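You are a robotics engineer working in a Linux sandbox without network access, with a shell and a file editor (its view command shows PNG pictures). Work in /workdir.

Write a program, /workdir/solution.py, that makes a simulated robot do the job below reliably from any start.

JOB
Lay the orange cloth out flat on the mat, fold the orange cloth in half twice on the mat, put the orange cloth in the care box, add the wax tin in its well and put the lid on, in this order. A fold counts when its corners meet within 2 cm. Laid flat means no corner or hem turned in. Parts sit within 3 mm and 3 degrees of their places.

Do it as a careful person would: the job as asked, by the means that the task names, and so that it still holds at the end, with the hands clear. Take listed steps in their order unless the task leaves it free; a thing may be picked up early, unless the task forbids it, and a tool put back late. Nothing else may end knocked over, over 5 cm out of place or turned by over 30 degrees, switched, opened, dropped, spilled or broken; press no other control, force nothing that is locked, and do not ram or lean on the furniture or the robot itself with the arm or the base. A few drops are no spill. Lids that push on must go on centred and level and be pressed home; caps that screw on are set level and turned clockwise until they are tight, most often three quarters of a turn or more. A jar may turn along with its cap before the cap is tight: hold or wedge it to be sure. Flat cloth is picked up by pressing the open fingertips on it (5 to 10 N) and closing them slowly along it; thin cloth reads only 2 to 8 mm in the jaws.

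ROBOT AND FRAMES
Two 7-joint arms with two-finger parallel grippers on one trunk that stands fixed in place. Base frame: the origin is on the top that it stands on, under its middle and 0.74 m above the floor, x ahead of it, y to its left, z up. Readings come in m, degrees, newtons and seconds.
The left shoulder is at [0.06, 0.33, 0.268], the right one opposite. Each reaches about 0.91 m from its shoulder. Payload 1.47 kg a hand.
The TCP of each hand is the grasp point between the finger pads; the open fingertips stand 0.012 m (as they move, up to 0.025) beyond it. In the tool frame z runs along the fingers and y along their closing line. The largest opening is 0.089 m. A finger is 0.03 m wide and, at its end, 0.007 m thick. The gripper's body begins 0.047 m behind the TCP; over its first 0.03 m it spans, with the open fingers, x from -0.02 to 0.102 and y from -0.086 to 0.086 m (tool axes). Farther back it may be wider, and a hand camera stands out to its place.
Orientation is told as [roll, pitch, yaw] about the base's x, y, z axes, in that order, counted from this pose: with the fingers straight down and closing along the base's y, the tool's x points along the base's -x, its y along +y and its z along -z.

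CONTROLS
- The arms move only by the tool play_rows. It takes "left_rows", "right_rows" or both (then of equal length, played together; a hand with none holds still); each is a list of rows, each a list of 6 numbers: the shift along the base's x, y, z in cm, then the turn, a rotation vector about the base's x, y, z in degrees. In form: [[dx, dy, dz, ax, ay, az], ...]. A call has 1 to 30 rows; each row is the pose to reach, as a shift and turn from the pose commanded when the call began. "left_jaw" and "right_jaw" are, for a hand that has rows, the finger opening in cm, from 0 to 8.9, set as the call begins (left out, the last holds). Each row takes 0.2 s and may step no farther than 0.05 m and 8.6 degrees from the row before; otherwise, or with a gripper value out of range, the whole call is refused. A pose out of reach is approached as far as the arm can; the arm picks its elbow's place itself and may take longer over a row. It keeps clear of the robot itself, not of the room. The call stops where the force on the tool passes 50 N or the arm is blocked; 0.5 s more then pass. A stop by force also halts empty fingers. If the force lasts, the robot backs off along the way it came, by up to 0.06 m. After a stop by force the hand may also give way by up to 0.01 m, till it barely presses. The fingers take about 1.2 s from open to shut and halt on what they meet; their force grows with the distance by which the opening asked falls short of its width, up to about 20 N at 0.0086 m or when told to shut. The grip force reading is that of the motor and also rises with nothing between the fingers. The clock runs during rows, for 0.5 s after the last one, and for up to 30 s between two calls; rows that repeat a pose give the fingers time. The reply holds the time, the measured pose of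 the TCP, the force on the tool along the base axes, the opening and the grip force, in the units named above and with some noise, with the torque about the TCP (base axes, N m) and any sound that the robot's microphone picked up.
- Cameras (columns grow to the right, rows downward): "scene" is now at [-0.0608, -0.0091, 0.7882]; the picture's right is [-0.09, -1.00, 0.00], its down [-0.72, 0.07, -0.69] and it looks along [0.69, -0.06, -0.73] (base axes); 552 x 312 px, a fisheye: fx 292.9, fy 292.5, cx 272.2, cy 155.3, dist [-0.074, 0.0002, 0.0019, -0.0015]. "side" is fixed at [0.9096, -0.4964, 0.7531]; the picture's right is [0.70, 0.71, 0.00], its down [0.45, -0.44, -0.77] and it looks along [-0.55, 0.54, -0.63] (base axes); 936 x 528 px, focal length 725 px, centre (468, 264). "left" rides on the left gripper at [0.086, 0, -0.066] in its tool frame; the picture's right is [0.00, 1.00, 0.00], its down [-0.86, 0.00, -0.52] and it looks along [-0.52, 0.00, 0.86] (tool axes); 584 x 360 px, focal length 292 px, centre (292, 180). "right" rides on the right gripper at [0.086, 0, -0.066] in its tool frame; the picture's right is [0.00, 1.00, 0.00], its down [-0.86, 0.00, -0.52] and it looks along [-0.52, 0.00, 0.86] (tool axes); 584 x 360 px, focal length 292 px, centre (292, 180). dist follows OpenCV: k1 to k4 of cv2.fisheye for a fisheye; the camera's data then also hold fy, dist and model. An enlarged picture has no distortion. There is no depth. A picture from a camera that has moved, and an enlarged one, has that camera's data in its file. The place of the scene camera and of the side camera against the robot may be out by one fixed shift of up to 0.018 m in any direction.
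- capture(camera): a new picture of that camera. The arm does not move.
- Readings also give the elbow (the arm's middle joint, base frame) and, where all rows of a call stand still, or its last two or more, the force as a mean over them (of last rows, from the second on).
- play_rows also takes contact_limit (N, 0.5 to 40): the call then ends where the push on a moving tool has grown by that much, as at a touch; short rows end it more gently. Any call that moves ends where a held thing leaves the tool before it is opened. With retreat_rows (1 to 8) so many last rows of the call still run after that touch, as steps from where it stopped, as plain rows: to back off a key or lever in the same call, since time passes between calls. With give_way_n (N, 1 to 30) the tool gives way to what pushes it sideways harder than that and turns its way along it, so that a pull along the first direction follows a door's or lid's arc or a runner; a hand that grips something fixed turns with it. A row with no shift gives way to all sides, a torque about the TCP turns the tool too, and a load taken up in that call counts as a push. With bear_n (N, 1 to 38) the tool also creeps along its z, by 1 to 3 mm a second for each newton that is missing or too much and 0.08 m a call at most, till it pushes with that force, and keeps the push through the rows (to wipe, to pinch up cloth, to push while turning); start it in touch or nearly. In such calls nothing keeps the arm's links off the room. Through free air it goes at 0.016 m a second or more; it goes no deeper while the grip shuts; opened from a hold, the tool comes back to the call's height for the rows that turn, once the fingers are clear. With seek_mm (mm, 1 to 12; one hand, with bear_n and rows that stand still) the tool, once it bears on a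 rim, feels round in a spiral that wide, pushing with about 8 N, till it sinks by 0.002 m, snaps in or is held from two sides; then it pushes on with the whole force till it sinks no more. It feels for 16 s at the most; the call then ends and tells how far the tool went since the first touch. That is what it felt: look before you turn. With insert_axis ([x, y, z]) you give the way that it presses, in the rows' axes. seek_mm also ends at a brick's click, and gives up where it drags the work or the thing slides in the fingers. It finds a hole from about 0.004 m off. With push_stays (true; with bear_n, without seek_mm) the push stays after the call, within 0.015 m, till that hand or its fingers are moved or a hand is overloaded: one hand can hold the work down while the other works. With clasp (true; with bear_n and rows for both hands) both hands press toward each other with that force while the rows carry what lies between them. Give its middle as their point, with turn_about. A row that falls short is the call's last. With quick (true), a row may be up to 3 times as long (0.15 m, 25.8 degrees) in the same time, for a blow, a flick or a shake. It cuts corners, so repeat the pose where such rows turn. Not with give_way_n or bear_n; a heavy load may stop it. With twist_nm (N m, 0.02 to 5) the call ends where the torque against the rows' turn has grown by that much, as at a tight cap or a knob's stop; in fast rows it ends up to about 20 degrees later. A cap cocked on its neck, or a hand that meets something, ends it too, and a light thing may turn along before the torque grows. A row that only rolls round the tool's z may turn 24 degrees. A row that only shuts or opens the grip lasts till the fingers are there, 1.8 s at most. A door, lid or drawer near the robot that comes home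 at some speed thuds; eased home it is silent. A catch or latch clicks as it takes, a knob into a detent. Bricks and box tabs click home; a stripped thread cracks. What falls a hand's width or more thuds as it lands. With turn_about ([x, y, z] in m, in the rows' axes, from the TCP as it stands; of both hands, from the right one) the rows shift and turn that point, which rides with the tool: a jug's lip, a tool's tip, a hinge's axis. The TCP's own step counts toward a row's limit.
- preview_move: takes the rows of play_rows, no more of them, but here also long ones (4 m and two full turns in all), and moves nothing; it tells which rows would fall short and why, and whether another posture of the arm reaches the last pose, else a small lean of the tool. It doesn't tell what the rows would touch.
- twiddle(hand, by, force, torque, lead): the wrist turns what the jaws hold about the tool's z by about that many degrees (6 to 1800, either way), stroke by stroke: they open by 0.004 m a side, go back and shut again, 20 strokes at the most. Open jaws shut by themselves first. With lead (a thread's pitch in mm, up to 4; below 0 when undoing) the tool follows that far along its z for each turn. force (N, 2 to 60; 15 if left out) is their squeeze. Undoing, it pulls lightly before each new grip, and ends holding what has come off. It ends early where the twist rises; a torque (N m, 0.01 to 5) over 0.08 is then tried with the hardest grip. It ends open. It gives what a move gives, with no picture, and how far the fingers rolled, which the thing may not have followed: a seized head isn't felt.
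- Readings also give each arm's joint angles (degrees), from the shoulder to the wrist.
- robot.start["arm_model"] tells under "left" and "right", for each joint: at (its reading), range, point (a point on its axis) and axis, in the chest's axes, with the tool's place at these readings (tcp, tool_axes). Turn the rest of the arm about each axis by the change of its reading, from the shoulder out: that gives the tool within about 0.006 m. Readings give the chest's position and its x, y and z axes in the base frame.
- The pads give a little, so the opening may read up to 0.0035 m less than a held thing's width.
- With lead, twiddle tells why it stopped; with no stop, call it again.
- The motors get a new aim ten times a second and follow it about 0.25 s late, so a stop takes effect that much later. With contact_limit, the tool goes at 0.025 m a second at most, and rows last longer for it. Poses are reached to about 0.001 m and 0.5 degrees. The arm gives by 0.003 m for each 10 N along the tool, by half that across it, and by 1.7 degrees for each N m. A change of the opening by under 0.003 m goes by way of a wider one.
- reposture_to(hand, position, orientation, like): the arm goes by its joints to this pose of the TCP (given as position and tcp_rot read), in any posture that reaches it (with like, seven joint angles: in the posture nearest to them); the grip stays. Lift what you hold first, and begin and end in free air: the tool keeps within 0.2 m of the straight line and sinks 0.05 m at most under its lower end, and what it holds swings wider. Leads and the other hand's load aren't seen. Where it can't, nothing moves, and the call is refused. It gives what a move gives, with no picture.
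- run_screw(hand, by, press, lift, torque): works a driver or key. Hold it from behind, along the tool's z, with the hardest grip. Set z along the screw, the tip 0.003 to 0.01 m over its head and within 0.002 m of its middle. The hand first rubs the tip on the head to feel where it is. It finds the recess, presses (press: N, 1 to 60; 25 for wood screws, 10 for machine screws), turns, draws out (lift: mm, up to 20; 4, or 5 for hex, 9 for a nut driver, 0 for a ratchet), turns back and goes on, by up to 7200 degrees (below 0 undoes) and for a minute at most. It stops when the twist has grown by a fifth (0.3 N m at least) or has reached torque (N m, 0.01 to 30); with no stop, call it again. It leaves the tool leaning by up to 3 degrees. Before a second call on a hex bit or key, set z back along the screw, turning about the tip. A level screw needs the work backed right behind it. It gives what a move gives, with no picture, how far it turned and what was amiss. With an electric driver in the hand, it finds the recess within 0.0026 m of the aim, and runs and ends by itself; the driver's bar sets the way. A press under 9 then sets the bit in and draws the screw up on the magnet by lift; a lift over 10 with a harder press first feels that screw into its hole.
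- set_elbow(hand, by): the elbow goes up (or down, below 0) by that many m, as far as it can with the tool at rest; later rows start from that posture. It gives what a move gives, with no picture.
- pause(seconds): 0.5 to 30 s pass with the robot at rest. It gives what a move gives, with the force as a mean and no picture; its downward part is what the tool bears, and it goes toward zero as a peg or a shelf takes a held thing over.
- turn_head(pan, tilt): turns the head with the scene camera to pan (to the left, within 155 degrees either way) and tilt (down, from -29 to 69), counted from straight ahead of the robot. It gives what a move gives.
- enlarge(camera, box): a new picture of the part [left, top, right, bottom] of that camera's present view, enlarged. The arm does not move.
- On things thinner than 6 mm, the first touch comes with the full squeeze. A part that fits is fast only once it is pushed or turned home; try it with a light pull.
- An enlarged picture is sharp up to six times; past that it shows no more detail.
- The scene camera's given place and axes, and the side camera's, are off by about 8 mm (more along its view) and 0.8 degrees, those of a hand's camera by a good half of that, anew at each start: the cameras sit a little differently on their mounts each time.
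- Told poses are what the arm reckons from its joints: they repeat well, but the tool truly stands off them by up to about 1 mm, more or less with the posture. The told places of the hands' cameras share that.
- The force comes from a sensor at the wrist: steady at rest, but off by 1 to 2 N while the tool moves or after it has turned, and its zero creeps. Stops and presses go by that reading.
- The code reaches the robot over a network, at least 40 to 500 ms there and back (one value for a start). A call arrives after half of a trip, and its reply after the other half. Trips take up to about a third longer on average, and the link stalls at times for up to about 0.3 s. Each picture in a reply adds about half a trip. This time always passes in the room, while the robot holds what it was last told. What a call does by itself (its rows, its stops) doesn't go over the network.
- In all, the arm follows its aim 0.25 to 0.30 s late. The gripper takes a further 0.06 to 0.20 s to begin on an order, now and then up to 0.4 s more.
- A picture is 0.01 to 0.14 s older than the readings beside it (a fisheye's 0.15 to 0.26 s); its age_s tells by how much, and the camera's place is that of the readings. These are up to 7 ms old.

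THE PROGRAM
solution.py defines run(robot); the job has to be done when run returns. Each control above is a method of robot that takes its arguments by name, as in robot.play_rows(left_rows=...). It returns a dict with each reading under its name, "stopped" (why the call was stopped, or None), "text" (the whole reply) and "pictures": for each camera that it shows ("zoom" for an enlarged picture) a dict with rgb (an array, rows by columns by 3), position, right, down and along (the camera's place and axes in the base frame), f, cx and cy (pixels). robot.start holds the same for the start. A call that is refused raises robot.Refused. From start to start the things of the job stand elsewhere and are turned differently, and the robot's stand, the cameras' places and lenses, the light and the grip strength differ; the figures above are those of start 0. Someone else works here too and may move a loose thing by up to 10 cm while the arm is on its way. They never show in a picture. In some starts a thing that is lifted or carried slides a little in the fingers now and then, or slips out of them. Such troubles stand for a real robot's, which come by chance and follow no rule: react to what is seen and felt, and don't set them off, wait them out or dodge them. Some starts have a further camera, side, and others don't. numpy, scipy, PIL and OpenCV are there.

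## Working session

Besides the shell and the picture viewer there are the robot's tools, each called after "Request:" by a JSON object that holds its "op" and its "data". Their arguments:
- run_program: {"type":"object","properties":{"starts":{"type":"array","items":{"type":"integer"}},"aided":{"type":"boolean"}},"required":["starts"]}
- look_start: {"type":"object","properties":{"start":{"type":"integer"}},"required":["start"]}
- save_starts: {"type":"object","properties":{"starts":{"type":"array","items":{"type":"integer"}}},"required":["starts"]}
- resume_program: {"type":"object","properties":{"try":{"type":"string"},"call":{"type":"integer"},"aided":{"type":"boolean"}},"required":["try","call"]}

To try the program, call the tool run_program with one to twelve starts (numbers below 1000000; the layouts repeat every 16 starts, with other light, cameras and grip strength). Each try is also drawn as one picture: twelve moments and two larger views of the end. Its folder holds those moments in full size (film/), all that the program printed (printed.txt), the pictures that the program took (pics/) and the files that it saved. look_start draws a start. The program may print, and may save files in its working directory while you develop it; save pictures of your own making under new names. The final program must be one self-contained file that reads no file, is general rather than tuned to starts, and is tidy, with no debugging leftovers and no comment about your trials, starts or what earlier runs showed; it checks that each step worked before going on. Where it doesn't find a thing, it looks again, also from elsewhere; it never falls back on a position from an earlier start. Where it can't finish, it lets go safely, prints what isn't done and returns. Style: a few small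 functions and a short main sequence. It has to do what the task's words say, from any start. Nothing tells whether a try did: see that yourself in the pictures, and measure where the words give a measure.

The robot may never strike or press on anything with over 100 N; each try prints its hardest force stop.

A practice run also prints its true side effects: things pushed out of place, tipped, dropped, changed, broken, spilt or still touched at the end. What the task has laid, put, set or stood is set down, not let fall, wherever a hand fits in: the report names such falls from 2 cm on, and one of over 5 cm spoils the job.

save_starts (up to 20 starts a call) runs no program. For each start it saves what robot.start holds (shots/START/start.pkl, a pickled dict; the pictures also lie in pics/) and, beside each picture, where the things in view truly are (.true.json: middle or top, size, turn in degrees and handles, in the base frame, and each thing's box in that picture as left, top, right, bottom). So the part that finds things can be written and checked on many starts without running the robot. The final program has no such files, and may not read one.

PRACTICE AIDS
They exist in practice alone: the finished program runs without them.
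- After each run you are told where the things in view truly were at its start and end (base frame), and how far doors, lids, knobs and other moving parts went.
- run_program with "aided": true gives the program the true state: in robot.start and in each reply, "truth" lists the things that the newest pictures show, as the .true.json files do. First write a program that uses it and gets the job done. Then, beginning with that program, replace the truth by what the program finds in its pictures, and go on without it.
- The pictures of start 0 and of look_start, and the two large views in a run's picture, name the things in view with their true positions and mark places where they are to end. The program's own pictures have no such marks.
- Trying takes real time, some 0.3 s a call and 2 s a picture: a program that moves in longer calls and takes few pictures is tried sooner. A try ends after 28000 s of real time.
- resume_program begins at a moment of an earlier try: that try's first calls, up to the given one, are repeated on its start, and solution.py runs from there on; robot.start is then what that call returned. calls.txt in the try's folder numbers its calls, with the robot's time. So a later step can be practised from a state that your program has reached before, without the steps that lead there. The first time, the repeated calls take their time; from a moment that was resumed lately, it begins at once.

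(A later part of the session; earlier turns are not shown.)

```bash
cd /workdir; cat fin/c_motion.py fin/d_find.py
```

```text
# ---------------------------------------------------------------- moving

WIDE = .089
STILL = [0.] * 6
POST_ROOM = .13


def finger_reach(opening):
    """How far the fingertips stand beyond the TCP."""
    return .025 - .013 * (opening / WIDE) ** 3


def tip_pose(tip, axes, opening=0):
    return tip - axes[:, 2] * finger_reach(opening), axes


def bearing(hand, point):
    return heading(np.asarray(point)[:2] - SHOULDER[hand])


def stretch(hand, position, axes):
    """Distance from the shoulder to the wrist for a pose of the tool."""
    arm = position - .247 * axes[:, 2] - at(SHOULDER[hand], SHOULDER_Z)
    return norm(arm - .076 * unit(arm - axes[:, 2] * (arm @ axes[:, 2])))


def leaned(hand, tip, axes, toward=None, most=50):
    """Tool axes, leaning toward or away from a heading no more than the reach to a point demands, or None."""
    for lean in sorted(range(-most, most + 1), key=abs):
        tilted = leaning(lean, bearing(hand, tip) if toward is None else toward) @ axes
        if .17 < stretch(hand, tip_pose(tip, tilted)[0], tilted) < .625:
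            return tilted
    return None


def split(axes):
    """Tool axes as the camera side's heading and a rotation vector of lean."""
    normal = np.cross(-UP, axes[:, 2])
    lean = normal * np.arctan2(norm(normal), -axes[2, 2]) / max(norm(normal), 1e-9)
    return heading((turn(-lean) @ axes)[:, 0]), lean


def swing(before, after):
    return Rotation.from_matrix(after @ before.T).as_rotvec()


def rows_needed(before, after, step):
    return max(norm(after[0] - before[0]) / step, np.degrees(norm(swing(before[1], after[1]))) / 8)


class Rig:
    """The robot's controls in terms of poses: (TCP position, tool axes)."""

    def __init__(self, robot):
        self.robot, self.state = robot, robot.start
        self.cameras = {hand: Camera() for hand in HANDS}

    def position(self, hand):
        return np.array(self.state[hand + '_position'], float)

    def axes(self, hand):
        return Rotation.from_euler('xyz', self.state[hand + '_tcp_rot'], degrees=True).as_matrix() @ FINGERS_DOWN

    def pose(self, hand):
        return self.position(hand), self.axes(hand)

    def opening(self, hand):
        return self.state[hand + '_opening']

    def force(self, hand):
        return np.array(self.state[hand + '_contact_force'], float)

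    def tip(self, hand):
        return self.position(hand) + self.axes(hand)[:, 2] * finger_reach(self.opening(hand))

    def command(self, rows, jaw=None, **options):
        """One call of play_rows; returns why it stopped, or an empty text."""
        for hand in rows:
            options[hand + '_rows'] = np.round(rows[hand], 3).tolist()
            if jaw is not None:
                options[hand + '_jaw'] = round(100 * jaw, 2)
        self.state = self.robot.play_rows(**options)
        return self.state['stopped'] or ''

    def hold(self, hands, rows, jaw=None, **options):
        return self.command({hand: [STILL] * rows for hand in hands}, jaw, **options)

    def follow(self, paths, jaw=None, **options):
        """Plays a list of poses for each hand."""
        base = {hand: self.pose(hand) for hand in paths}
        while any(paths.values()):
            stop = self.command({hand: [[*100 * (position - base[hand][0]), *np.degrees(swing(base[hand][1], axes))]
                                        for position, axes in path[:30]] for hand, path in paths.items()},
                                jaw, **options)
            if not stop:
                done, base = 30, {hand: path[:30][-1] for hand, path in paths.items()}
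            elif 'left the tool' in stop and all(self.opening(hand) > .012 for hand in paths):
                base = {hand: self.pose(hand) for hand in paths}
                done = np.argmin(sum(np.array([rows_needed(base[hand], pose, .04) for pose in path])
                                     for hand, path in paths.items()))
            else:
                return stop
            paths = {hand: path[done:] for hand, path in paths.items()}
        return ''

    def move(self, waypoints, step=.04, jaw=None, **options):
        """Goes straight through each hand's waypoints, the hands keeping time with each other."""
        paths = {hand: [self.pose(hand)] for hand in waypoints}
        for poses in zip(*waypoints.values()):
            legs = {hand: (paths[hand][-1], pose) for hand, pose in zip(waypoints, poses)}
            count = int(max(rows_needed(*leg, step) for leg in legs.values())) + 1
            for hand, ((start, before), (end, after)) in legs.items():
                paths[hand] += [(start + share * (end - start), turn(share * swing(before, after)) @ before)
                                for share in np.arange(1, count + 1) / count]
        return self.follow({hand: path[1:] for hand, path in paths.items()}, jaw, **options)

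    def shift(self, hands, *offsets, **options):
        """Moves the hands by offsets from where they are now."""
        return self.move({hand: [(self.position(hand) + offset, self.axes(hand)) for offset in offsets]
                          for hand in hands}, **options)

    def arc(self, hand, position, axes):
        """The way to a pose, clear of shoulder and camera post, the wrist's turn in range, as a function of 0 to 1."""
        ends = np.array([np.r_[point, wrap(facing - bearing(hand, point)), lean] for point, (facing, lean) in
                         ((self.position(hand), split(self.axes(hand))), (position, split(axes)))])
        wrist = self.state[hand + '_joint angles'][6] * (1 if hand == 'left' else -1)
        ends[0, 3] = wrist + wrap(ends[0, 3] - wrist)
        nearest, inside = min(.27, *norm(ends[:, :2] - SHOULDER[hand])), np.maximum(POST_ROOM - norm(ends[:, :2]), 0)

        def pose(share):
            x, y, z, twist, *lean = ends[0] + share * (ends[1] - ends[0])
            side = bearing(hand, [x, y])
            xy = SHOULDER[hand] + max(nearest, norm([x, y] - SHOULDER[hand])) * way(side)
            xy *= max(1, (POST_ROOM - inside @ [(1 - share) ** 4, share ** 4]) / norm(xy))
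            return at(xy, z), turn(lean) @ hand_down(side + twist)
        return pose

    def leave_post(self, hand):
        """Takes a hand that is close to the camera post straight away from it."""
        xy = self.position(hand)[:2]
        if norm(xy) < POST_ROOM:
            self.shift([hand], at(POST_ROOM * unit(xy) - xy, 0))

    def travel(self, goals, jaw=None, step=.048):
        """Takes each hand through free air to its goal and checks that it arrived."""
        for hand in goals:
            self.leave_post(hand)
        arcs = {hand: self.arc(hand, *goal) for hand, goal in goals.items()}
        count = int(max(50 * rows_needed(arc(k / 50), arc((k + 1) / 50), step)
                        for arc in arcs.values() for k in range(50))) + 1
        stop = self.follow({hand: [arc((k + 1) / count) for k in range(count)] for hand, arc in arcs.items()}, jaw)
        self.expect(goals, stop)
        for hand in goals:
            self.raise_elbow(hand)

    def raise_elbow(self, hand):
        """Brings an elbow that has strayed sideways back over its arm."""
        elbow = np.array(self.state[hand + '_elbow'][:2]) - SHOULDER[hand]
        if abs(cross(way(bearing(hand, self.position(hand) - .25 * self.axes(hand)[:, 2])), elbow)) > .07:
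            with suppress(self.robot.Refused):
                self.state = self.robot.set_elbow(hand=hand, by=.15)

    def expect(self, goals, stop=''):
        for hand, goal in goals.items():
            if rows_needed(self.pose(hand), goal, .015) > 1:
                raise Trouble(f'the {hand} hand did not get to its place {stop}')

    def view(self, hand):
        return View(self.robot.capture(camera=hand)['pictures'][hand], self.cameras[hand])

    def zoom(self, hand, view, point, half):
        """An enlarged view of what lies within half of a point."""
        pixels = half * view.focal / norm(point - view.place())
        middle, reach = view.project(point), np.array([1.62, 1.]) * pixels
        box = np.clip([middle - reach, middle + reach], 0, view.rgb.shape[1::-1])
        reply = self.robot.enlarge(camera=hand, box=box.astype(int).ravel().tolist())
        return View(reply['pictures']['zoom'], self.cameras[hand])

    def look(self, hand, xy, height, twist=0, lean=24):
        """A view from above a point, or from as near to that as the arm comfortably gets."""
        side = bearing(hand, xy)
        axes = hand_down(side + twist, lean)
        for radius in sorted(np.arange(.25, .75, .01), key=lambda r: abs(r - norm(xy - SHOULDER[hand]))):
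            position = at(SHOULDER[hand] + radius * way(side), height) - axes @ CAMERA_IN_TOOL
            if .2 < stretch(hand, position, axes) < .6:
                break
        self.travel({hand: (position, axes)}, WIDE)
        return self.view(hand)


def let_go(rig, hands, opening, rise=.1):
    rig.hold(hands, 2, jaw=opening)
    rig.shift(hands, .02 * UP, rise * UP, step=.035)


def slide(rig, hands, offset, force, rows=3, jaw=None):
    """Moves the fingertips along the surface that they press on, by one offset or by one for each hand."""
    return rig.command({hand: [[*100 * whole * (k + 1) / rows, 0, 0, 0, 0] for k in range(rows)]
                        for hand, whole in zip(hands, np.broadcast_to(offset, (len(hands), 2)))}, jaw, bear_n=force)


def press(rig, hands, force):
    for _ in range(4):
        rig.hold(hands, 2, bear_n=force)
        if all(rig.force(hand)[2] > .55 * force for hand in hands):
            return


# ---------------------------------------------------------------- finding things

PARKED = {'left': (np.array([.33, .45, .3]), hand_down(20)), 'right': (np.array([.3, -.45, .3]), hand_down(-20))}
PARKED_JOINTS = [0, -42, 0, 140, 0, 83, 0]
WORK_AREA = np.array([.35, .15]), .7


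def other(hand):
    return HANDS[hand == 'left']


def park(rig, hand):
    """Takes a hand out of the way and unwinds its arm if that is stuck or in an odd posture."""
    position, axes = PARKED[hand]
    if norm(rig.position(hand) - position) > .02:
        with suppress(Trouble):
            rig.travel({hand: PARKED[hand]})
    odd = abs(np.subtract(rig.state[hand + '_joint angles'], PARKED_JOINTS)).max() > 100
    if odd or norm(rig.position(hand) - position) > .02:
        log('   REPOSTURE', hand, rig.state[hand + '_joint angles']) #D
        angles = Rotation.from_matrix(axes @ FINGERS_DOWN).as_euler('xyz', degrees=True)
        rig.state = rig.robot.reposture_to(hand=hand, position=position.tolist(), orientation=angles.tolist(), like=PARKED_JOINTS)
    rig.expect({hand: PARKED[hand]})


def look_at(rig, xy, height):
    """A view of a place, by the left hand wherever that gets there easily."""
    hand = 'left' if xy[1] > -.04 or xy[1] > -.12 and xy[0] > .3 else 'right'
    park(rig, other(hand))
    close = norm(xy - SHOULDER[hand]) < .25 and height < .4
    return rig.look(hand, xy, height, lean=0 if close else 25)


def sweep(rig, hand, sides=(80, 15, -45), radius=.35):
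    """Views of the table from high above, round the hand's shoulder."""
    park(rig, other(hand))
    sign = 1 if hand == 'left' else -1
    return [rig.look(hand, SHOULDER[hand] + radius * way(sign * side), .55) for side in sides]


def wide_searches(rig):
    """Ever more views of the table, for as long as the caller asks for them."""
    views = []
    for hand, sides, radius in (('left', (80, 15, -45), .35), ('right', (20, -35), .3), ('left', (-30, 10, 50), .5)):
        views += sweep(rig, hand, sides, radius)
        yield views


def face_front(mat, views):
    """Turns the mat's frame so that its -y side is the one at the table's edge."""
    grid = Map(mat.xy, .5, .01, 0)
    table, local = grid.blend(views, 'table', 0), mat.local(grid.points)
    beyond = [table[local @ way(side - 90) > .23].mean() + (way(mat.yaw + side - 90)[0] < 0) for side in (0, 90, 180, 270)]
    mat.pose[2] = wrap(mat.yaw + 90 * np.argmin(beyond))


def turn_by_print(thing, view, side):
    """Turns the thing's frame so that its end with the most print lies on that side along y."""
    x, y = np.meshgrid(np.arange(-.07, .07, .001), np.arange(.055, .1, .001))
    grey = view.rgb.mean(2).astype(np.float32)
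    ink = [sample(cv2.blur(grey, (9, 9)) - grey, view.project(thing.solid(np.dstack([x, end * y]), thing.top))).std()
           for end in (side, -side)]
    log('   print', thing.name, ink) #D
    thing.pose[2] = wrap(thing.yaw + 180 * (ink[1] > ink[0]))


def survey(rig, mat, box, loose):
    """Finds the mat and the box, calibrates the left camera, and notes roughly where the loose things are."""
    for views in wide_searches(rig):
        if locate(mat, views, *WORK_AREA) > .65:
            break
    else:
        raise Trouble('the mat was not found')
    park(rig, 'right')
    spot = SHOULDER['left'] + max(.33, norm(mat.xy - SHOULDER['left'])) * unit(mat.xy - SHOULDER['left'])
    views = views + [rig.look('left', spot, .5, -65), rig.look('left', spot, .45, 65)]
    refine(mat, [view for view in views if view.camera is rig.cameras['left']], calibrate=True)
    face_front(mat, views)
    for thing in (box, *loose):
        locate(thing, views, *WORK_AREA)
    turn_by_print(box, find(rig, box), 1)
    box.yaws = box.yaw + np.arange(-30, 31, 3)


def fit_share(thing, view):
    """Fits the thing; a lid counts only if it is wood all over and nowhere below the table."""
    share = refine(thing, [view])
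    if thing.rises:
        face = thing.solid(Map(np.zeros(2), 1, .05, 0).points[..., :2] * .9 * thing.half, thing.top)
        seen = sample(view.clear, view.project(face)) > .5
        wood = sample(view.like(thing.colour), view.project(face)) > .1
        log('      face %.2f %.3f' % ((wood & seen).sum() / max(seen.sum(), 1), face[..., 2].min())) #D
        share *= (wood & seen).sum() > .85 * seen.sum() and face[..., 2].min() > .003
    return share, thing.pose


def sight(thing, view):
    """Fits the thing to one view, about the place where it was last seen; tells whether it is there."""
    known = thing.pose.copy()
    fits = [fit_share(thing, view)]
    for rise in (0, *thing.rises):
        tried = []
        while (len(tried) < 3 and max(share for share, _ in fits) < .9
               and locate(thing, [view], known[:2], .17 + norm(thing.half), tried, rise) > .55):
            tried.append(thing.xy)
            fits.append(fit_share(thing, view))
    log('   sight', thing.name, [('%.2f' % a, b) for a, b in fits]) #D
    share, pose = max(fits, key=lambda fit: fit[0])
    seen = share > (.5 if thing.round or pose[3] > .02 else .72)
    thing.pose = pose if seen else known
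    return seen


def find(rig, thing):
    """Measures the thing from straight above, searching the table if it is not where it was last seen."""
    searches, tried = wide_searches(rig), []
    for _ in range(6):
        expected = thing.xy
        view = look_at(rig, expected, .3 if thing.round else .43)
        if not sight(thing, view):
            tried.append(expected)
            if locate(thing, next(searches, [view]), *WORK_AREA, tried) < .5:
                thing.pose[:2] = tried.pop(0)
        elif norm(thing.xy - expected) < .04:
            log('   found', thing.name, thing.pose - true_pose(rig, thing)) #D
            return view
    raise Trouble(f'the {thing.name} was not found')
```

```bash
cd /workdir; cat fin/e_cloth.py
```

```text
# ---------------------------------------------------------------- seeing the cloth

SIDE = .295
Tip = namedtuple('Tip', 'xy angle inward')


def orange(view):
    """Which pixels show the cloth."""
    red, blue = view.tint[..., 0], view.tint[..., 1]
    strong = (red > .6) & (red - blue > 1)
    redness = view.rgb[..., 0].astype(np.float32) - view.rgb[..., 1] * np.exp(view.camera.balance(view.rgb)[0] + .15)
    level = np.percentile(redness[strong], 60) if strong.any() else 255
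    return (np.clip(redness / level, 0, 1) * (red > .4) * (red - blue > .5)).astype(np.float32)


class Cloth:
    """The cloth's outline from above, in counter-clockwise steps of 2 mm."""

    def __init__(self, view, near, z=.005, half=.36):
        self.view, self.z, self.grid = view, z, Map(near, half, .001, z)
        mask = (self.grid.draw(view, orange(view)) > .45).astype(np.uint8)
        mask = cv2.morphologyEx(mask, cv2.MORPH_CLOSE, np.ones((7, 7), np.uint8))
        core = np.argwhere(cv2.erode(mask, np.ones((35, 35), np.uint8)))[::50, ::-1].astype(float)
        contours = [contour for contour in cv2.findContours(mask, cv2.RETR_EXTERNAL, cv2.CHAIN_APPROX_NONE)[0]
                    if any(cv2.pointPolygonTest(contour, point, False) > 0 for point in core)]
        contour = max(contours, key=cv2.contourArea, default=np.zeros((1, 1, 2), np.int32))
        self.share = cv2.contourArea(contour) * (self.grid.cell / SIDE) ** 2
        if self.share > .05:
            self.mask = cv2.drawContours(np.zeros_like(mask), [contour], -1, 1, -1).astype(np.float32)
            self.middle = self.grid.xy(np.argwhere(self.mask).mean(0)[::-1])
            ring = self.grid.xy(gaussian_filter1d(contour[::-1, 0].astype(float), 1.5, axis=0, mode='wrap'))
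            length = np.cumsum(norm(ring - np.roll(ring, 1, 0)))
            self.outline = np.array([np.interp(np.arange(0, length[-1], .002), length, v) for v in ring.T]).T

    def covers(self, xy):
        return sample(self.mask, self.grid.pixel(xy) + .5)

    def tips(self):
        """The points of the outline that stick out."""
        def angles(steps):
            back, ahead = (np.roll(self.outline, k, 0) - self.outline for k in (steps, -steps))
            return np.degrees(np.arctan2(cross(ahead, back), (ahead * back).sum(1))) % 360

        def inward(xy):
            around = way(np.arange(0, 360, 6)).T * np.array([.02, .035, .05])[:, None, None]
            return heading((around * self.covers(xy + around)[..., None]).sum((0, 1)))
        angle = (angles(8) + angles(20)) / 2
        sharpest = (angle < 145) & (angle <= minimum_filter1d(angle, 25, mode='wrap'))
        return [Tip(xy, degrees, inward(xy)) for xy, degrees in zip(self.outline[sharpest], angle[sharpest])]

    def quad(self):
        """The corners of four straight lines fitted to the outline."""
        corners = cv2.boxPoints(cv2.minAreaRect(self.outline.astype(np.float32)))
        for _ in range(2):
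            starts, ways = corners, unit(np.roll(corners, -1, 0) - corners)
            side = abs(cross(ways, self.outline[:, None] - starts)).argmin(1)
            if np.bincount(side, minlength=4).min() < 5:
                break
            lines = np.array([cv2.fitLine(self.outline[side == k].astype(np.float32), cv2.DIST_L1, 0, 1e-4, 1e-4)[:, 0]
                              for k in range(4)])
            ways, starts, before = lines[:, :2], lines[:, 2:], np.roll(lines, 1, 0)
            corners = starts + ways * (cross(before[:, 2:] - starts, before[:, :2]) / cross(ways, before[:, :2]))[:, None]
        return corners

    def shortfall(self, toward):
        """The corner that lies farthest along a heading, and the way from the top layer's corner to it."""
        corners, steps = self.quad(), np.arange(-.008, .05, .0004)
        k = np.argmax(corners @ way(toward))
        sides = unit(corners[[k - 1, k - 3]] - corners[k])
        points = at(corners[k] + steps[:, None, None] * sides[0] + steps[:, None] * sides[1], self.z)
        grey, shorts = np.log(sample(self.view.rgb.mean(2).astype(np.float32), self.view.project(points)) + 5), []
        for image in (grey.T, grey):
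            image = gaussian_filter1d(image, 6, axis=0)
            edge = abs(gaussian_filter1d(image, 1.5, order=1) - gaussian_filter1d(image, 5, order=1))
            sharp = edge[(steps > .007) & (steps < .027)] > 7 * np.median(edge[60:, 60:])
            shorts.append(max(np.median(np.where(sharp, steps, 0).max(1)) - .002, 0))
        return corners[k], -np.array(shorts) @ sides

    def is_flat(self, least):
        """Whether it shows at least that share of its area, four full sides and four corners."""
        corners = self.quad()
        gaps = norm(corners[:, None] - self.outline).min(1)
        return self.share > least and norm(corners - np.roll(corners, 1, 0)).min() > least * SIDE and gaps.max() < .01


def spot_cloth(views):
    """Where the views show most of the cloth's colour."""
    grid = Map(*WORK_AREA, .005, .01)
    amount = cv2.GaussianBlur(sum(grid.draw(view, orange(view)) for view in views), (0, 0), 8)
    return grid.xy(np.unravel_index(amount.argmax(), amount.shape)[::-1])


def see_cloth(rig, near):
    """The cloth from straight above; the table is searched if it is not near the given place."""
    searches = wide_searches(rig)
    for _ in range(5):
        cloth = Cloth(look_at(rig, near, .54), near)
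        if cloth.share <= .05:
            near = spot_cloth(next(searches, [cloth.view]))
        elif norm(cloth.middle - near) > .13:
            near = cloth.middle
        else:
            return cloth
    raise Trouble('the cloth was not found')


# ---------------------------------------------------------------- handling the cloth

CLOTH_TOP, TABLE_EDGE = .0045, .21
BAY, BAY_HALF, BOX_FLOOR = np.array([0, -.029]), np.array([.0975, .0935]), .005
SIGNS = {'left': 1, 'right': -1}


def work_spot(mat):
    """The place on the mat, near its middle, where both hands work with ease."""
    away = mat.xy - SHOULDER['left']
    return mat.xy + np.clip(max(0, .4 - norm(away)) * unit(away), -.035, .035)


def pitched(hand, xy, facing):
    """Tool axes that put both fingertips on the table, or None."""
    return leaned(hand, at(xy, CLOTH_TOP), hand_down(facing), facing, 32)


def touch_down(rig, grips, opening, force):
    """Presses the open fingertips on the cloth; grips gives each hand's place and tool axes."""
    def poses(gap, apart=np.zeros(2)):
        return {hand: tip_pose(at(xy + SIGNS[hand] * apart, CLOTH_TOP + gap + .015 * abs(axes[2, 0])), axes, opening)
                for hand, (xy, axes) in grips.items()}
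    between = grips['left'][0] - grips['right'][0] if len(grips) > 1 else np.ones(2)
    rig.travel(poses(.09, unit(between) * np.clip(.25 - norm(between), 0, .1) / 2), opening)
    rig.move({hand: [pose] for hand, pose in poses(.04).items()}, .03)
    rig.move({hand: [pose] for hand, pose in poses(.002).items()}, .01, contact_limit=9)
    if max(rig.tip(hand)[2] for hand in grips) > .03:
        rig.shift(grips, .1 * UP)
        raise Trouble('something is in the way of the fingers')
    press(rig, grips, force)


def has_cloth(rig, hands):
    return all(.001 < rig.opening(hand) < .025 for hand in hands)


def pinch(rig, grips, opening=.06):
    """Gathers cloth between the fingers; tells whether every hand has some."""
    touch_down(rig, grips, opening, 9)
    if rig.hold(grips, 4, jaw=0, bear_n=9):
        rig.hold(grips, 4, jaw=0)
    st(rig, 'pinch', grips) #D
    if has_cloth(rig, grips):
        return True
    let_go(rig, grips, opening)
    return False


class Hold:
    """One or two hands that hold the cloth and carry it as one."""

    def __init__(self, rig, hands, upright=False):
        self.rig, self.hands = rig, list(hands)
        self.middle = np.mean([rig.tip(hand)[:2] for hand in hands], 0)
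        self.line = heading(rig.tip('left') - rig.tip('right'))
        self.axes = {hand: hand_down(split(rig.axes(hand))[0]) if upright else rig.axes(hand) for hand in hands}
        self.span = self.spacing()

    def spacing(self):
        return norm(self.rig.tip('left') - self.rig.tip('right')) * (len(self.hands) - 1)

    def go(self, keys, step=.035, **options):
        """Each key is a place, a height, a turn about the vertical and a further tilt as a matrix."""
        waypoints = {hand: [] for hand in self.hands}
        for (xy, z, spin, tilt), hand in product(keys, self.hands):
            tip = at(xy + SIGNS[hand] * self.span / 2 * way(self.line + spin), z)
            axes = leaned(hand, tip, tilt @ turn(np.radians(spin) * UP) @ self.axes[hand])
            if axes is None:
                raise Trouble(f'the {hand} hand cannot reach that far with the cloth')
            waypoints[hand].append(tip_pose(tip, axes))
        stop = self.rig.move(waypoints, step, **options)
        if stop and 'left the tool' not in stop and not options:
            raise Trouble(f'the cloth could not be carried: {stop}')

    def lift(self, xy, z, spin):
        self.go([(self.middle + share * (xy - self.middle), height * z, share * spin, LEVEL)
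                 for share, height in ((0, .15), (.2, .55), (.5, .85), (.75, 1), (1, 1))], .045)

    def tighten(self, xy, z, spin, most):
        """Draws the hands apart until the cloth between them is taut."""
        self.span = most
        self.go([(xy, z, spin, LEVEL)], .005, contact_limit=1.5)
        self.span = self.spacing() - .005

    def lay(self, end, toward, spin, profile):
        """Lays the hanging cloth down; the profile gives the way left to go, the height and the roll."""
        self.go([(end - left * way(toward), z, spin, leaning(roll, toward)) for left, z, roll in profile])

    def release(self, opening, toward, reach):
        """Opens the fingers and draws them off forward, which tips the gathered edge over."""
        self.rig.hold(self.hands, 2, jaw=opening)
        self.rig.shift(self.hands, at(reach * way(toward), .012), at(reach * way(toward), .1), step=.025)


# ---------------------------------------------------------------- laying the cloth flat

# For each kind of spread: how far before the mat's middle it ends, the stroke's length, its first and last height.
STROKES = {'diagonal': (.15, .23, .21, .014), 'side': (.16, .25, .245, .014), 'hem': (.235, .305, .27, .004)}


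def pinch_place(cloth, tip, facing, deeper):
    """The place nearest to a tip where both fingertips stand on cloth; a narrow tip is taken astride."""
    feet = np.array(list(product((-.013, 0, .013), (-.035, -.03, .03, .035)))) @ np.array([way(facing), way(facing + 90)])
    places = Map(tip.xy, .056, .002, 0).points[..., :2].reshape(-1, 2)
    distance = np.where(cloth.covers(places[:, None] + feet).min(1) > .5, norm(places - tip.xy), 1)
    return deeper * way(tip.inward) + (places[distance.argmin()] if distance.min() < .056 else tip.xy + .035 * way(tip.inward))


def grip_choices(cloth, mat, hand, tip, line, deeper, spin=0):
    """Pinches at a tip that close about square to a line and allow a later turn, as (cost, place, tool axes)."""
    choices = []
    for facing in line + np.add.outer((0, 180), (-45, -30, -15, 0, 15, 30, 45)).ravel():
        xy = pinch_place(cloth, tip, facing, deeper)
        axes, twist = pitched(hand, xy, facing), wrap(facing - bearing(hand, xy))
        later = twist + spin + wrap(bearing(hand, xy) - bearing(hand, work_spot(mat)))
        if axes is not None and max(abs(twist), abs(later)) < 145 and mat.local(xy)[1] > .03 - TABLE_EDGE:
            choices.append((3 * np.sin(np.radians(facing - line)) ** 2 + abs(axes[2, 0]), xy, axes))
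    return sorted(choices, key=lambda choice: choice[0])


def pair_grips(cloth, mat, right, left, deeper):
    """The cost and the grips for two tips, with room for the hands and arms beside each other."""
    along = unit(left.xy - right.xy)
    if min(norm(np.linspace(SHOULDER[hand], near.xy, 20) - far.xy).min()
           for hand, near, far in (('left', left, right), ('right', right, left))) < .14:
        return np.inf, None

    def room(axes, inward):
        return max(.06, .12 * max(axes[:2, 0] @ inward, 0) + .086 * abs(axes[:2, 1] @ inward)) - .07 * axes[:2, 2] @ inward

    choices = [grip_choices(cloth, mat, hand, tip, heading(along), deeper, wrap(mat.yaw - heading(along)))
               for hand, tip in zip(HANDS, (left, right))]
    return min(((a[0] + b[0], {'left': a[1:], 'right': b[1:]}) for a, b in product(*choices)
                if norm(a[1] - b[1]) > .015 + room(a[2], -along) + room(b[2], along)),
               key=lambda plan: plan[0], default=(np.inf, None))


def draw_out(rig, mat, hand, inward):
    """Drags the cloth, which leaves the hand toward inward, out over the mat; a corner ends up trailing."""
    park(rig, other(hand))
    toward = (mat.yaw + 90) / 2
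    end = work_spot(mat) + .15 * way(toward)
    start = at(end - .5 * way(toward), .4)
    sides = bearing(hand, start), bearing(hand, end)
    slack = 142 - abs(sides[1] - sides[0]) / 2
    twist = np.clip(wrap(split(rig.axes(hand))[0] + toward + 180 - inward - np.mean(sides)), -slack, slack)
    rig.shift([hand], max(.01, .22 - rig.tip(hand)[2]) * UP)
    if has_cloth(rig, [hand]):
        rig.travel({hand: tip_pose(start, leaned(hand, start, hand_down(np.mean(sides) + twist)))})
        Hold(rig, [hand], upright=True).lay(end, toward, 0, ((.44, .32, 0), (.32, .23, 0), (.18, .14, 0), (.07, .065, 0), (0, .012, 0)))
    if not has_cloth(rig, [hand]):
        return 'lost', []
    let_go(rig, [hand], .04)
    return 'trail', [end]


def trail(rig, cloth, mat, handled, deeper, chance):
    """Picks the cloth up by the tip that is likeliest a corner, and drags it out."""
    def cost(tip):
        return tip.angle / 40 - norm(tip.xy - np.mean(handled or [cloth.middle], 0)) / .05 + chance.normal(0, .3)
    for tip, hand in product(sorted(cloth.tips(), key=cost), ('right', 'left')):
        choices = grip_choices(cloth, mat, hand, tip, tip.inward, deeper)
        if choices and norm(tip.xy - SHOULDER[hand]) < .7 and abs(bearing(hand, tip.xy) + 10 * SIGNS[hand]) < 82:
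            dbg(rig, cloth, {hand: choices[0][1:]}, .06, 'trail') #D
            park(rig, other(hand))
            return draw_out(rig, mat, hand, tip.inward) if pinch(rig, {hand: choices[0][1:]}) else ('lost', [])
    raise Trouble('the cloth is out of reach')


def spread(rig, mat, grips, kind):
    """Hangs the cloth between both hands and lays it toward the table's edge, a hem even over that edge."""
    if not pinch(rig, grips):
        return 'lost', []
    hold, toward = Hold(rig, HANDS, upright=True), mat.yaw - 90
    lane = mat.local(work_spot(mat))[0] * (1 if kind == 'hem' else 2)
    top, spin = mat.point([lane, STROKES[kind][1] - STROKES[kind][0]]), wrap(mat.yaw - hold.line)
    hold.span -= .004
    hold.lift(top, .31, spin)
    span0 = hold.span #D
    if has_cloth(rig, HANDS):
        hold.tighten(top, .31, spin, .37)
        log('   span %.3f %.3f' % (span0, hold.span)); st(rig, 'taut'); hung(rig) #D
    holding = [hand for hand in HANDS if has_cloth(rig, [hand])]
    if len(holding) < 2:
        return draw_out(rig, mat, holding[0], mat.yaw + 90 + 90 * SIGNS[holding[0]]) if holding else ('lost', [])
    if kind == 'hem' and not .21 < hold.span < .29:
        kind = 'side'
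    reach, length, high, low = STROKES[kind]
    hold.lay(mat.point([lane, -reach]), toward, spin, [(share * length, max(low, height * high), 0) for share, height in
                                                       ((1, 1), (.8, .83), (.5, .55), (.25, .28), (.07, .1), (0, 0))])
    handled = [rig.tip(hand)[:2] for hand in HANDS]
    if kind == 'hem':
        hold.release(.03, toward, .045)
    else:
        let_go(rig, HANDS, .045)
    return kind, handled


def pair_plans(cloth, mat, last, handled, deeper, chance):
    """Ways to take the cloth by two tips that may be corners, as (cost, grips, kind of spread)."""
    for right, left in permutations(cloth.tips(), 2):
        along, angles = left.xy - right.xy, np.array([right.angle, left.angle])
        length, offsets = norm(along), cross(unit(along), cloth.outline - right.xy)
        stale = np.array([any(norm(tip.xy - place) < .1 for place in handled) for tip in (right, left)])
        doubt = (np.maximum(angles - 108, 0) / (20 + 30 * stale)).sum() + (0, .5, 2)[stale.sum()] + chance.normal(0, .15)
        cost = doubt + max(.27 - length, 2 * (length - .31), 0) / .05 + min(offsets.max(), -offsets.min()) / .03
        kind = 'hem' if cloth.share > .6 and offsets.mean() < 0 else 'side'
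        if last == 'trail':
            cost, kind = min((cost + 1, kind), (doubt + max(.34 - length, 0) / .035, 'diagonal'))
        if length > .17 and cost < 3 and abs(wrap(heading(along) - (mat.yaw + 90) / 2)) < 88:
            strain, grips = pair_grips(cloth, mat, right, left, deeper)
            yield cost + strain / 2 + abs(wrap(heading(along) - mat.yaw)) / 120, grips, kind


def draw_in(rig, cloth, mat):
    """Slides the cloth squarely on to the mat by its near hem, if that hem lies flat."""
    corners = cloth.quad()
    right, left = sorted(corners[np.argsort(mat.local(corners)[:, 1])[2:]], key=lambda corner: mat.local(corner)[0])
    gaps = norm(np.array([right, left])[:, None] - cloth.outline).min(1)
    if norm(left - right) < .965 * SIDE or gaps.max() > .009 or cloth.share < .6:
        return False
    along, front = unit(left - right), way(mat.yaw - 90)
    line = mat.yaw if cloth.share < .9 else heading(along)
    hem = mat.xy + np.clip(2 * (work_spot(mat) - mat.xy), -.024, .024) - (SIDE / 2 + .004) * way(line - 90)
    offsets = hem + np.outer((1, -1), (SIDE / 2 + .003) * way(line)) - [left, right]
    places = {'left': left - .062 * along + .04 * front, 'right': right + .062 * along + .04 * front}
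    grips = {hand: (xy, leaned(hand, at(xy + offset - .04 * front, 0), hand_down(mat.yaw - 90), mat.yaw - 90))
             for (hand, xy), offset in zip(places.items(), offsets)}
    dbg(rig, cloth, grips, .07, 'draw') #D
    touch_down(rig, grips, .07, 9)
    st(rig, 'pressed') #D
    rig.move({hand: [(rig.position(hand) + at(offset, -.001), rig.axes(hand))] for hand, offset in zip(HANDS, offsets)}, .011)
    st(rig, 'drawn') #D
    rig.shift(HANDS, .1 * UP)
    return True


def take_out(rig, cloth, mat, box):
    """Takes the cloth out of the box again."""
    places = box.point(BAY + Map(np.zeros(2), .045, .005, 0).points[..., :2].reshape(-1, 2))
    xy = places[np.argmin(norm(places - cloth.middle) - cloth.covers(places[None])[0])]
    park(rig, 'right')
    if pinch(rig, {'left': (xy, hand_down(box.yaw - 90))}):
        return draw_out(rig, mat, 'left', box.yaw)
    return 'lost', []


def lay_flat(rig, mat, box, chance, moves):
    """Works on the cloth until it lies flat on the mat."""
    last, handled, misses, draws, hems = '', [], 0, 0, 0
    near = spot_cloth(sweep(rig, 'left'))
    for _ in moves:
        cloth = see_cloth(rig, near)
        flat, reach = cloth.is_flat(max(.98 - .01 * draws, .945)), mat.local(cloth.outline)
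        if flat and abs(reach).max() < mat.half[0] + .002:
            dbg(rig, cloth, {}, 0, 'FLAT') #D
            return cloth
        near, deeper = work_spot(mat), .01 * (misses % 3)
        if last != 'redraw' and (flat or reach[:, 1].min() < .01 - TABLE_EDGE) and draw_in(rig, cloth, mat):
            last, handled, draws, hems = 'redraw' if last == 'draw' else 'draw', [], draws + 1, 0
            continue
        cost, *plan = min(pair_plans(cloth, mat, last, handled, deeper, chance), key=lambda plan: plan[0], default=[np.inf])
        if box.distance(cloth.middle) == 0:
            dbg(rig, cloth, {}, 0, 'out') #D
            move = take_out(rig, cloth, mat, box)
        elif cost < {'trail': 1.8, 'diagonal': 3.2}.get(last, 2.6) and norm(cloth.middle - near) < .2 and hems < 3:
            dbg(rig, cloth, plan[0], .06, '%s %.1f' % (plan[1], cost)) #D
            move = spread(rig, mat, *plan)
        else:
            move = trail(rig, cloth, mat, handled, deeper, chance)
        last, handled, misses = (last, handled, misses + 1) if move[0] == 'lost' else (*move, 0)
        hems = (hems + (move[0] == 'hem')) * (move[0] != 'trail')
    raise Trouble('the cloth did not come to lie flat')
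```

```bash
cd /workdir; cat fin/e_fold.py
```

```text
# ---------------------------------------------------------------- folding and packing the cloth

def middles(cloth, line):
    """The middles of the two opposite sides that follow each other along a heading."""
    corners = cloth.quad()
    halves = (corners + np.roll(corners, 1, 0)) / 2
    ahead = np.argmax((halves - np.roll(halves, 2, 0)) @ way(line))
    return halves[ahead - 2], halves[ahead]


def check_size(cloth, long_side):
    """The cloth, checked to be a neat rectangle half as wide as when open."""
    corners = cloth.quad()
    excess = np.sort(norm(corners - np.roll(corners, 1, 0))) - np.repeat([SIDE / 2, long_side], 2)
    log('   excess', excess, norm(corners[:, None] - cloth.outline).min(1)) #D
    if excess.min() < -.014 or excess.max() > .016 or norm(corners[:, None] - cloth.outline).min(1).max() > .02:
        raise Trouble('a fold did not come out neatly')
    return cloth


def folding_spot(mat, box):
    """Where on the mat the half-folded cloth lies well for both hands, away from the box."""
    room = mat.half - np.maximum(abs(mat.axes()) @ [.085, .155], abs(mat.axes()) @ [0, .169])
    return mat.point(np.clip([-mat.local(box.xy)[0], mat.local([.37, .12])[1]], -room, room))


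def fold_once(rig, cloth, mat, spot):
    """Lifts the cloth by its middle line, so that the halves hang together, and lays it down forward."""
    right, left = middles(cloth, mat.yaw)
    line = heading(left - right)
    places = {'left': left - .016 * way(line), 'right': right + .016 * way(line)}
    if not pinch(rig, {hand: (xy, pitched(hand, xy, line)) for hand, xy in places.items()}):
        raise Trouble('the cloth was not caught for the first fold')
    hold = Hold(rig, HANDS)
    top, spin = spot - [.14, 0], wrap(90 - hold.line)
    hold.go([(hold.middle, .06, 0, LEVEL), (hold.middle, .16, 0, LEVEL), (top, .17, spin, LEVEL)], .03)
    if has_cloth(rig, HANDS):
        hold.tighten(top, .17, spin, hold.span + .02)
        hold.span += .004
    st(rig, 'hang') #D
    hold.lay(spot + [.06, 0], 0, spin, ((.195, .135, -5), (.13, .1, -15), (.06, .05, -25), (0, .016, -30)))
    hold.release(.02, 0, .035)
    half = see_cloth(rig, spot)
    dbg(rig, half, {}, 0, 'FOLDED', .2); gaps(rig, 'FOLD1') #D
    return check_size(half, SIDE)


def scoop(rig, edge, inward, roll, rise, lead, thickness):
    """One finger pins the cloth while the other pushes its edge into an arch, so that every layer is gripped."""
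    opening, along = .058, way(inward)
    touch_down(rig, {'left': (edge + .025 * along, leaning(roll, inward) @ hand_down(inward - 90))}, opening, 7)
    st(rig, 'pinned', ['left']); peek(rig, at(edge, .01), .05) #D
    step = (opening - .035) / round((opening - .035) / .006)
    while opening > .036:
        opening -= step
        slide(rig, ['left'], step / 2 * along, 7, jaw=opening)
    st(rig, 'arched', ['left']); peek(rig, at(edge, .01), .05) #D
    position, axes = rig.pose('left')
    for narrower, up in ((.026, rise), (.014, .002), (0, 0)):
        position, opening = position + at(lead * (opening - narrower) / 2 * along, up), narrower
        if rig.move({'left': [(position, axes)] * 2}, .006, jaw=opening):
            rig.move({'left': [(position, axes)] * 2}, .006, jaw=opening)
        peek(rig, at(edge, .01), .05) #D
    st(rig, 'scooped', ['left']); gaps(rig, 'scooped'); peek(rig, rig.tip('left'), .1) #D
    if not thickness < rig.opening('left') < .025:
        raise Trouble('not every layer of the cloth was caught')
    return Hold(rig, ['left'], upright=True)


def smooth(rig, xy, offset, facing, opening):
    """Strokes the top layer by an offset, ending at a place."""
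    axes, ahead = hand_down(facing), unit(offset)
    path = [tip_pose(at(xy - offset - back * ahead, z), axes, opening) for back, z in ((.035, .08), (.03, .028), (0, .017))]
    rig.travel({'left': path[0]}, opening)
    rig.move({'left': path[1:]}, .02)
    press(rig, ['left'], 4)
    slide(rig, ['left'], offset, 3, 3 + int(norm(offset) / .008))
    rig.shift(['left'], .08 * UP)


def see_quarter(rig, near, z, toward):
    """A close view of the twice-folded cloth, its free corner and how far the top layer falls short of that."""
    view = rig.look('left', near, .4)
    cloth = Cloth(rig.zoom('left', view, at(near, z), .13), near, z, .15)
    tag = 'FOLD2' if z < .01 else 'PACKED'; gaps(rig, tag); keep(rig, view, near, tag) #D
    if not .2 < cloth.share < .29:
        raise Trouble('the cloth does not lie folded twice')
    log('   short', cloth.shortfall(toward)[1], 'share %.3f' % cloth.share) #D
    return check_size(cloth, SIDE / 2), *cloth.shortfall(toward)


def even_out(rig, near, toward):
    """Strokes the top layer until its corner meets the others, which lie along a heading."""
    for strokes_left in (2, 1, 0):
        cloth, corner, short = see_quarter(rig, near, .008, toward)
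        if norm(short) < (.009 if strokes_left else .013):
            return cloth
        if norm(short) > .022 or not strokes_left:
            raise Trouble('the corners of the folded cloth do not meet')
        smooth(rig, corner + .04 * unit(cloth.middle - corner), short - .002 * unit(short), toward - 45, .01)


def fold_again(rig, cloth):
    """Carries one end of the half-folded cloth over to the other."""
    start, goal = middles(cloth, 90)
    toward, middle = heading(goal - start), (start + goal) / 2
    corner = goal - .03 * way(toward) + .055 * way(toward + 90)
    touch_down(rig, {'left': (corner, hand_down(toward - 90))}, .01, 4)
    slide(rig, ['left'], Q['pre'] * way(toward + 12), 4, 4)
    rig.shift(['left'], .06 * UP)
    gaps(rig, 'shifted'); peek(rig, at(middle, 0), .12) #D
    variant = VARIANTS[VARIANT[0] % len(VARIANTS)]; VARIANT[0] += 1; log('   variant', variant) #D
    hold = scoop(rig, start, toward, *variant, .001)
    arc = ((-.085, .035, 0), (-.047, .075, 0), (0, .09, -10), (.042, .075, -20), (Q['end'] - .02, .04, -30), (Q['end'], .02, -35))
    hold.go([(middle + ahead * way(toward) + .02 * max(ahead, 0) * way(toward + 90), z, 0, leaning(roll, toward))
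             for ahead, z, roll in arc], .025)
    hold.release(.035, toward, .04)
    gaps(rig, 'released'); peek(rig, at(goal - .07 * way(toward), 0), .1) #D
    smooth(rig, goal - Q['stop'] * way(toward) + Q['aside'] * way(toward + 90), Q['stroke'] * way(toward), toward, WIDE)
    gaps(rig, 'stroked'); peek(rig, at(goal - .07 * way(toward), 0), .1) #D
    return even_out(rig, (middle + goal) / 2, toward + 45)


def pack(rig, cloth, box):
    """Takes the cloth by its first fold and trails it in over the box's far rim."""
    find(rig, box)
    hems, fold = middles(cloth, 0)
    inward, bay = heading(hems - fold), box.point(BAY)
    hold = scoop(rig, fold + Q['pside'] * way(inward - 90), inward, Q['roll'], Q['prise'], Q['plead'], .0066)
    spin, end = wrap(box.yaw - inward), box.point(BAY - [Q['pend'], Q['pside']])
    hold.go([(hold.middle, z, 0, LEVEL) for z in (.04, .19)], .035)
    st(rig, 'hang', ['left']); gaps(rig, 'hang'); peek(rig, rig.tip('left') - .04 * UP, .1) #D
    hold.lay(end, box.yaw + 180, spin, ((.168, .19, 0), (.168, .16, 0), (.118, .12, 0), (.068, .09, 0), (.023, .065, 0), (.003, .04, 0), (0, Q['pz'], 0)))
    if not has_cloth(rig, ['left']):
        raise Trouble('the cloth slipped out')
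    gaps(rig, 'down'); peek(rig, at(bay, .03)) #D
    let_go(rig, ['left'], .05)
    gaps(rig, 'laid'); peek(rig, at(bay, .03)) #D
    packed, _, short = see_quarter(rig, bay, .015, box.yaw - 45)
    dbg(rig, packed, {}, 0, 'PACKED', .2); log('   bay', abs(box.local(packed.outline) - BAY).max(0)) #D
    if norm(short) > .014 or (abs(box.local(packed.outline) - BAY) > BAY_HALF + .006).any():
        raise Trouble('the cloth does not lie neatly in the box')
```

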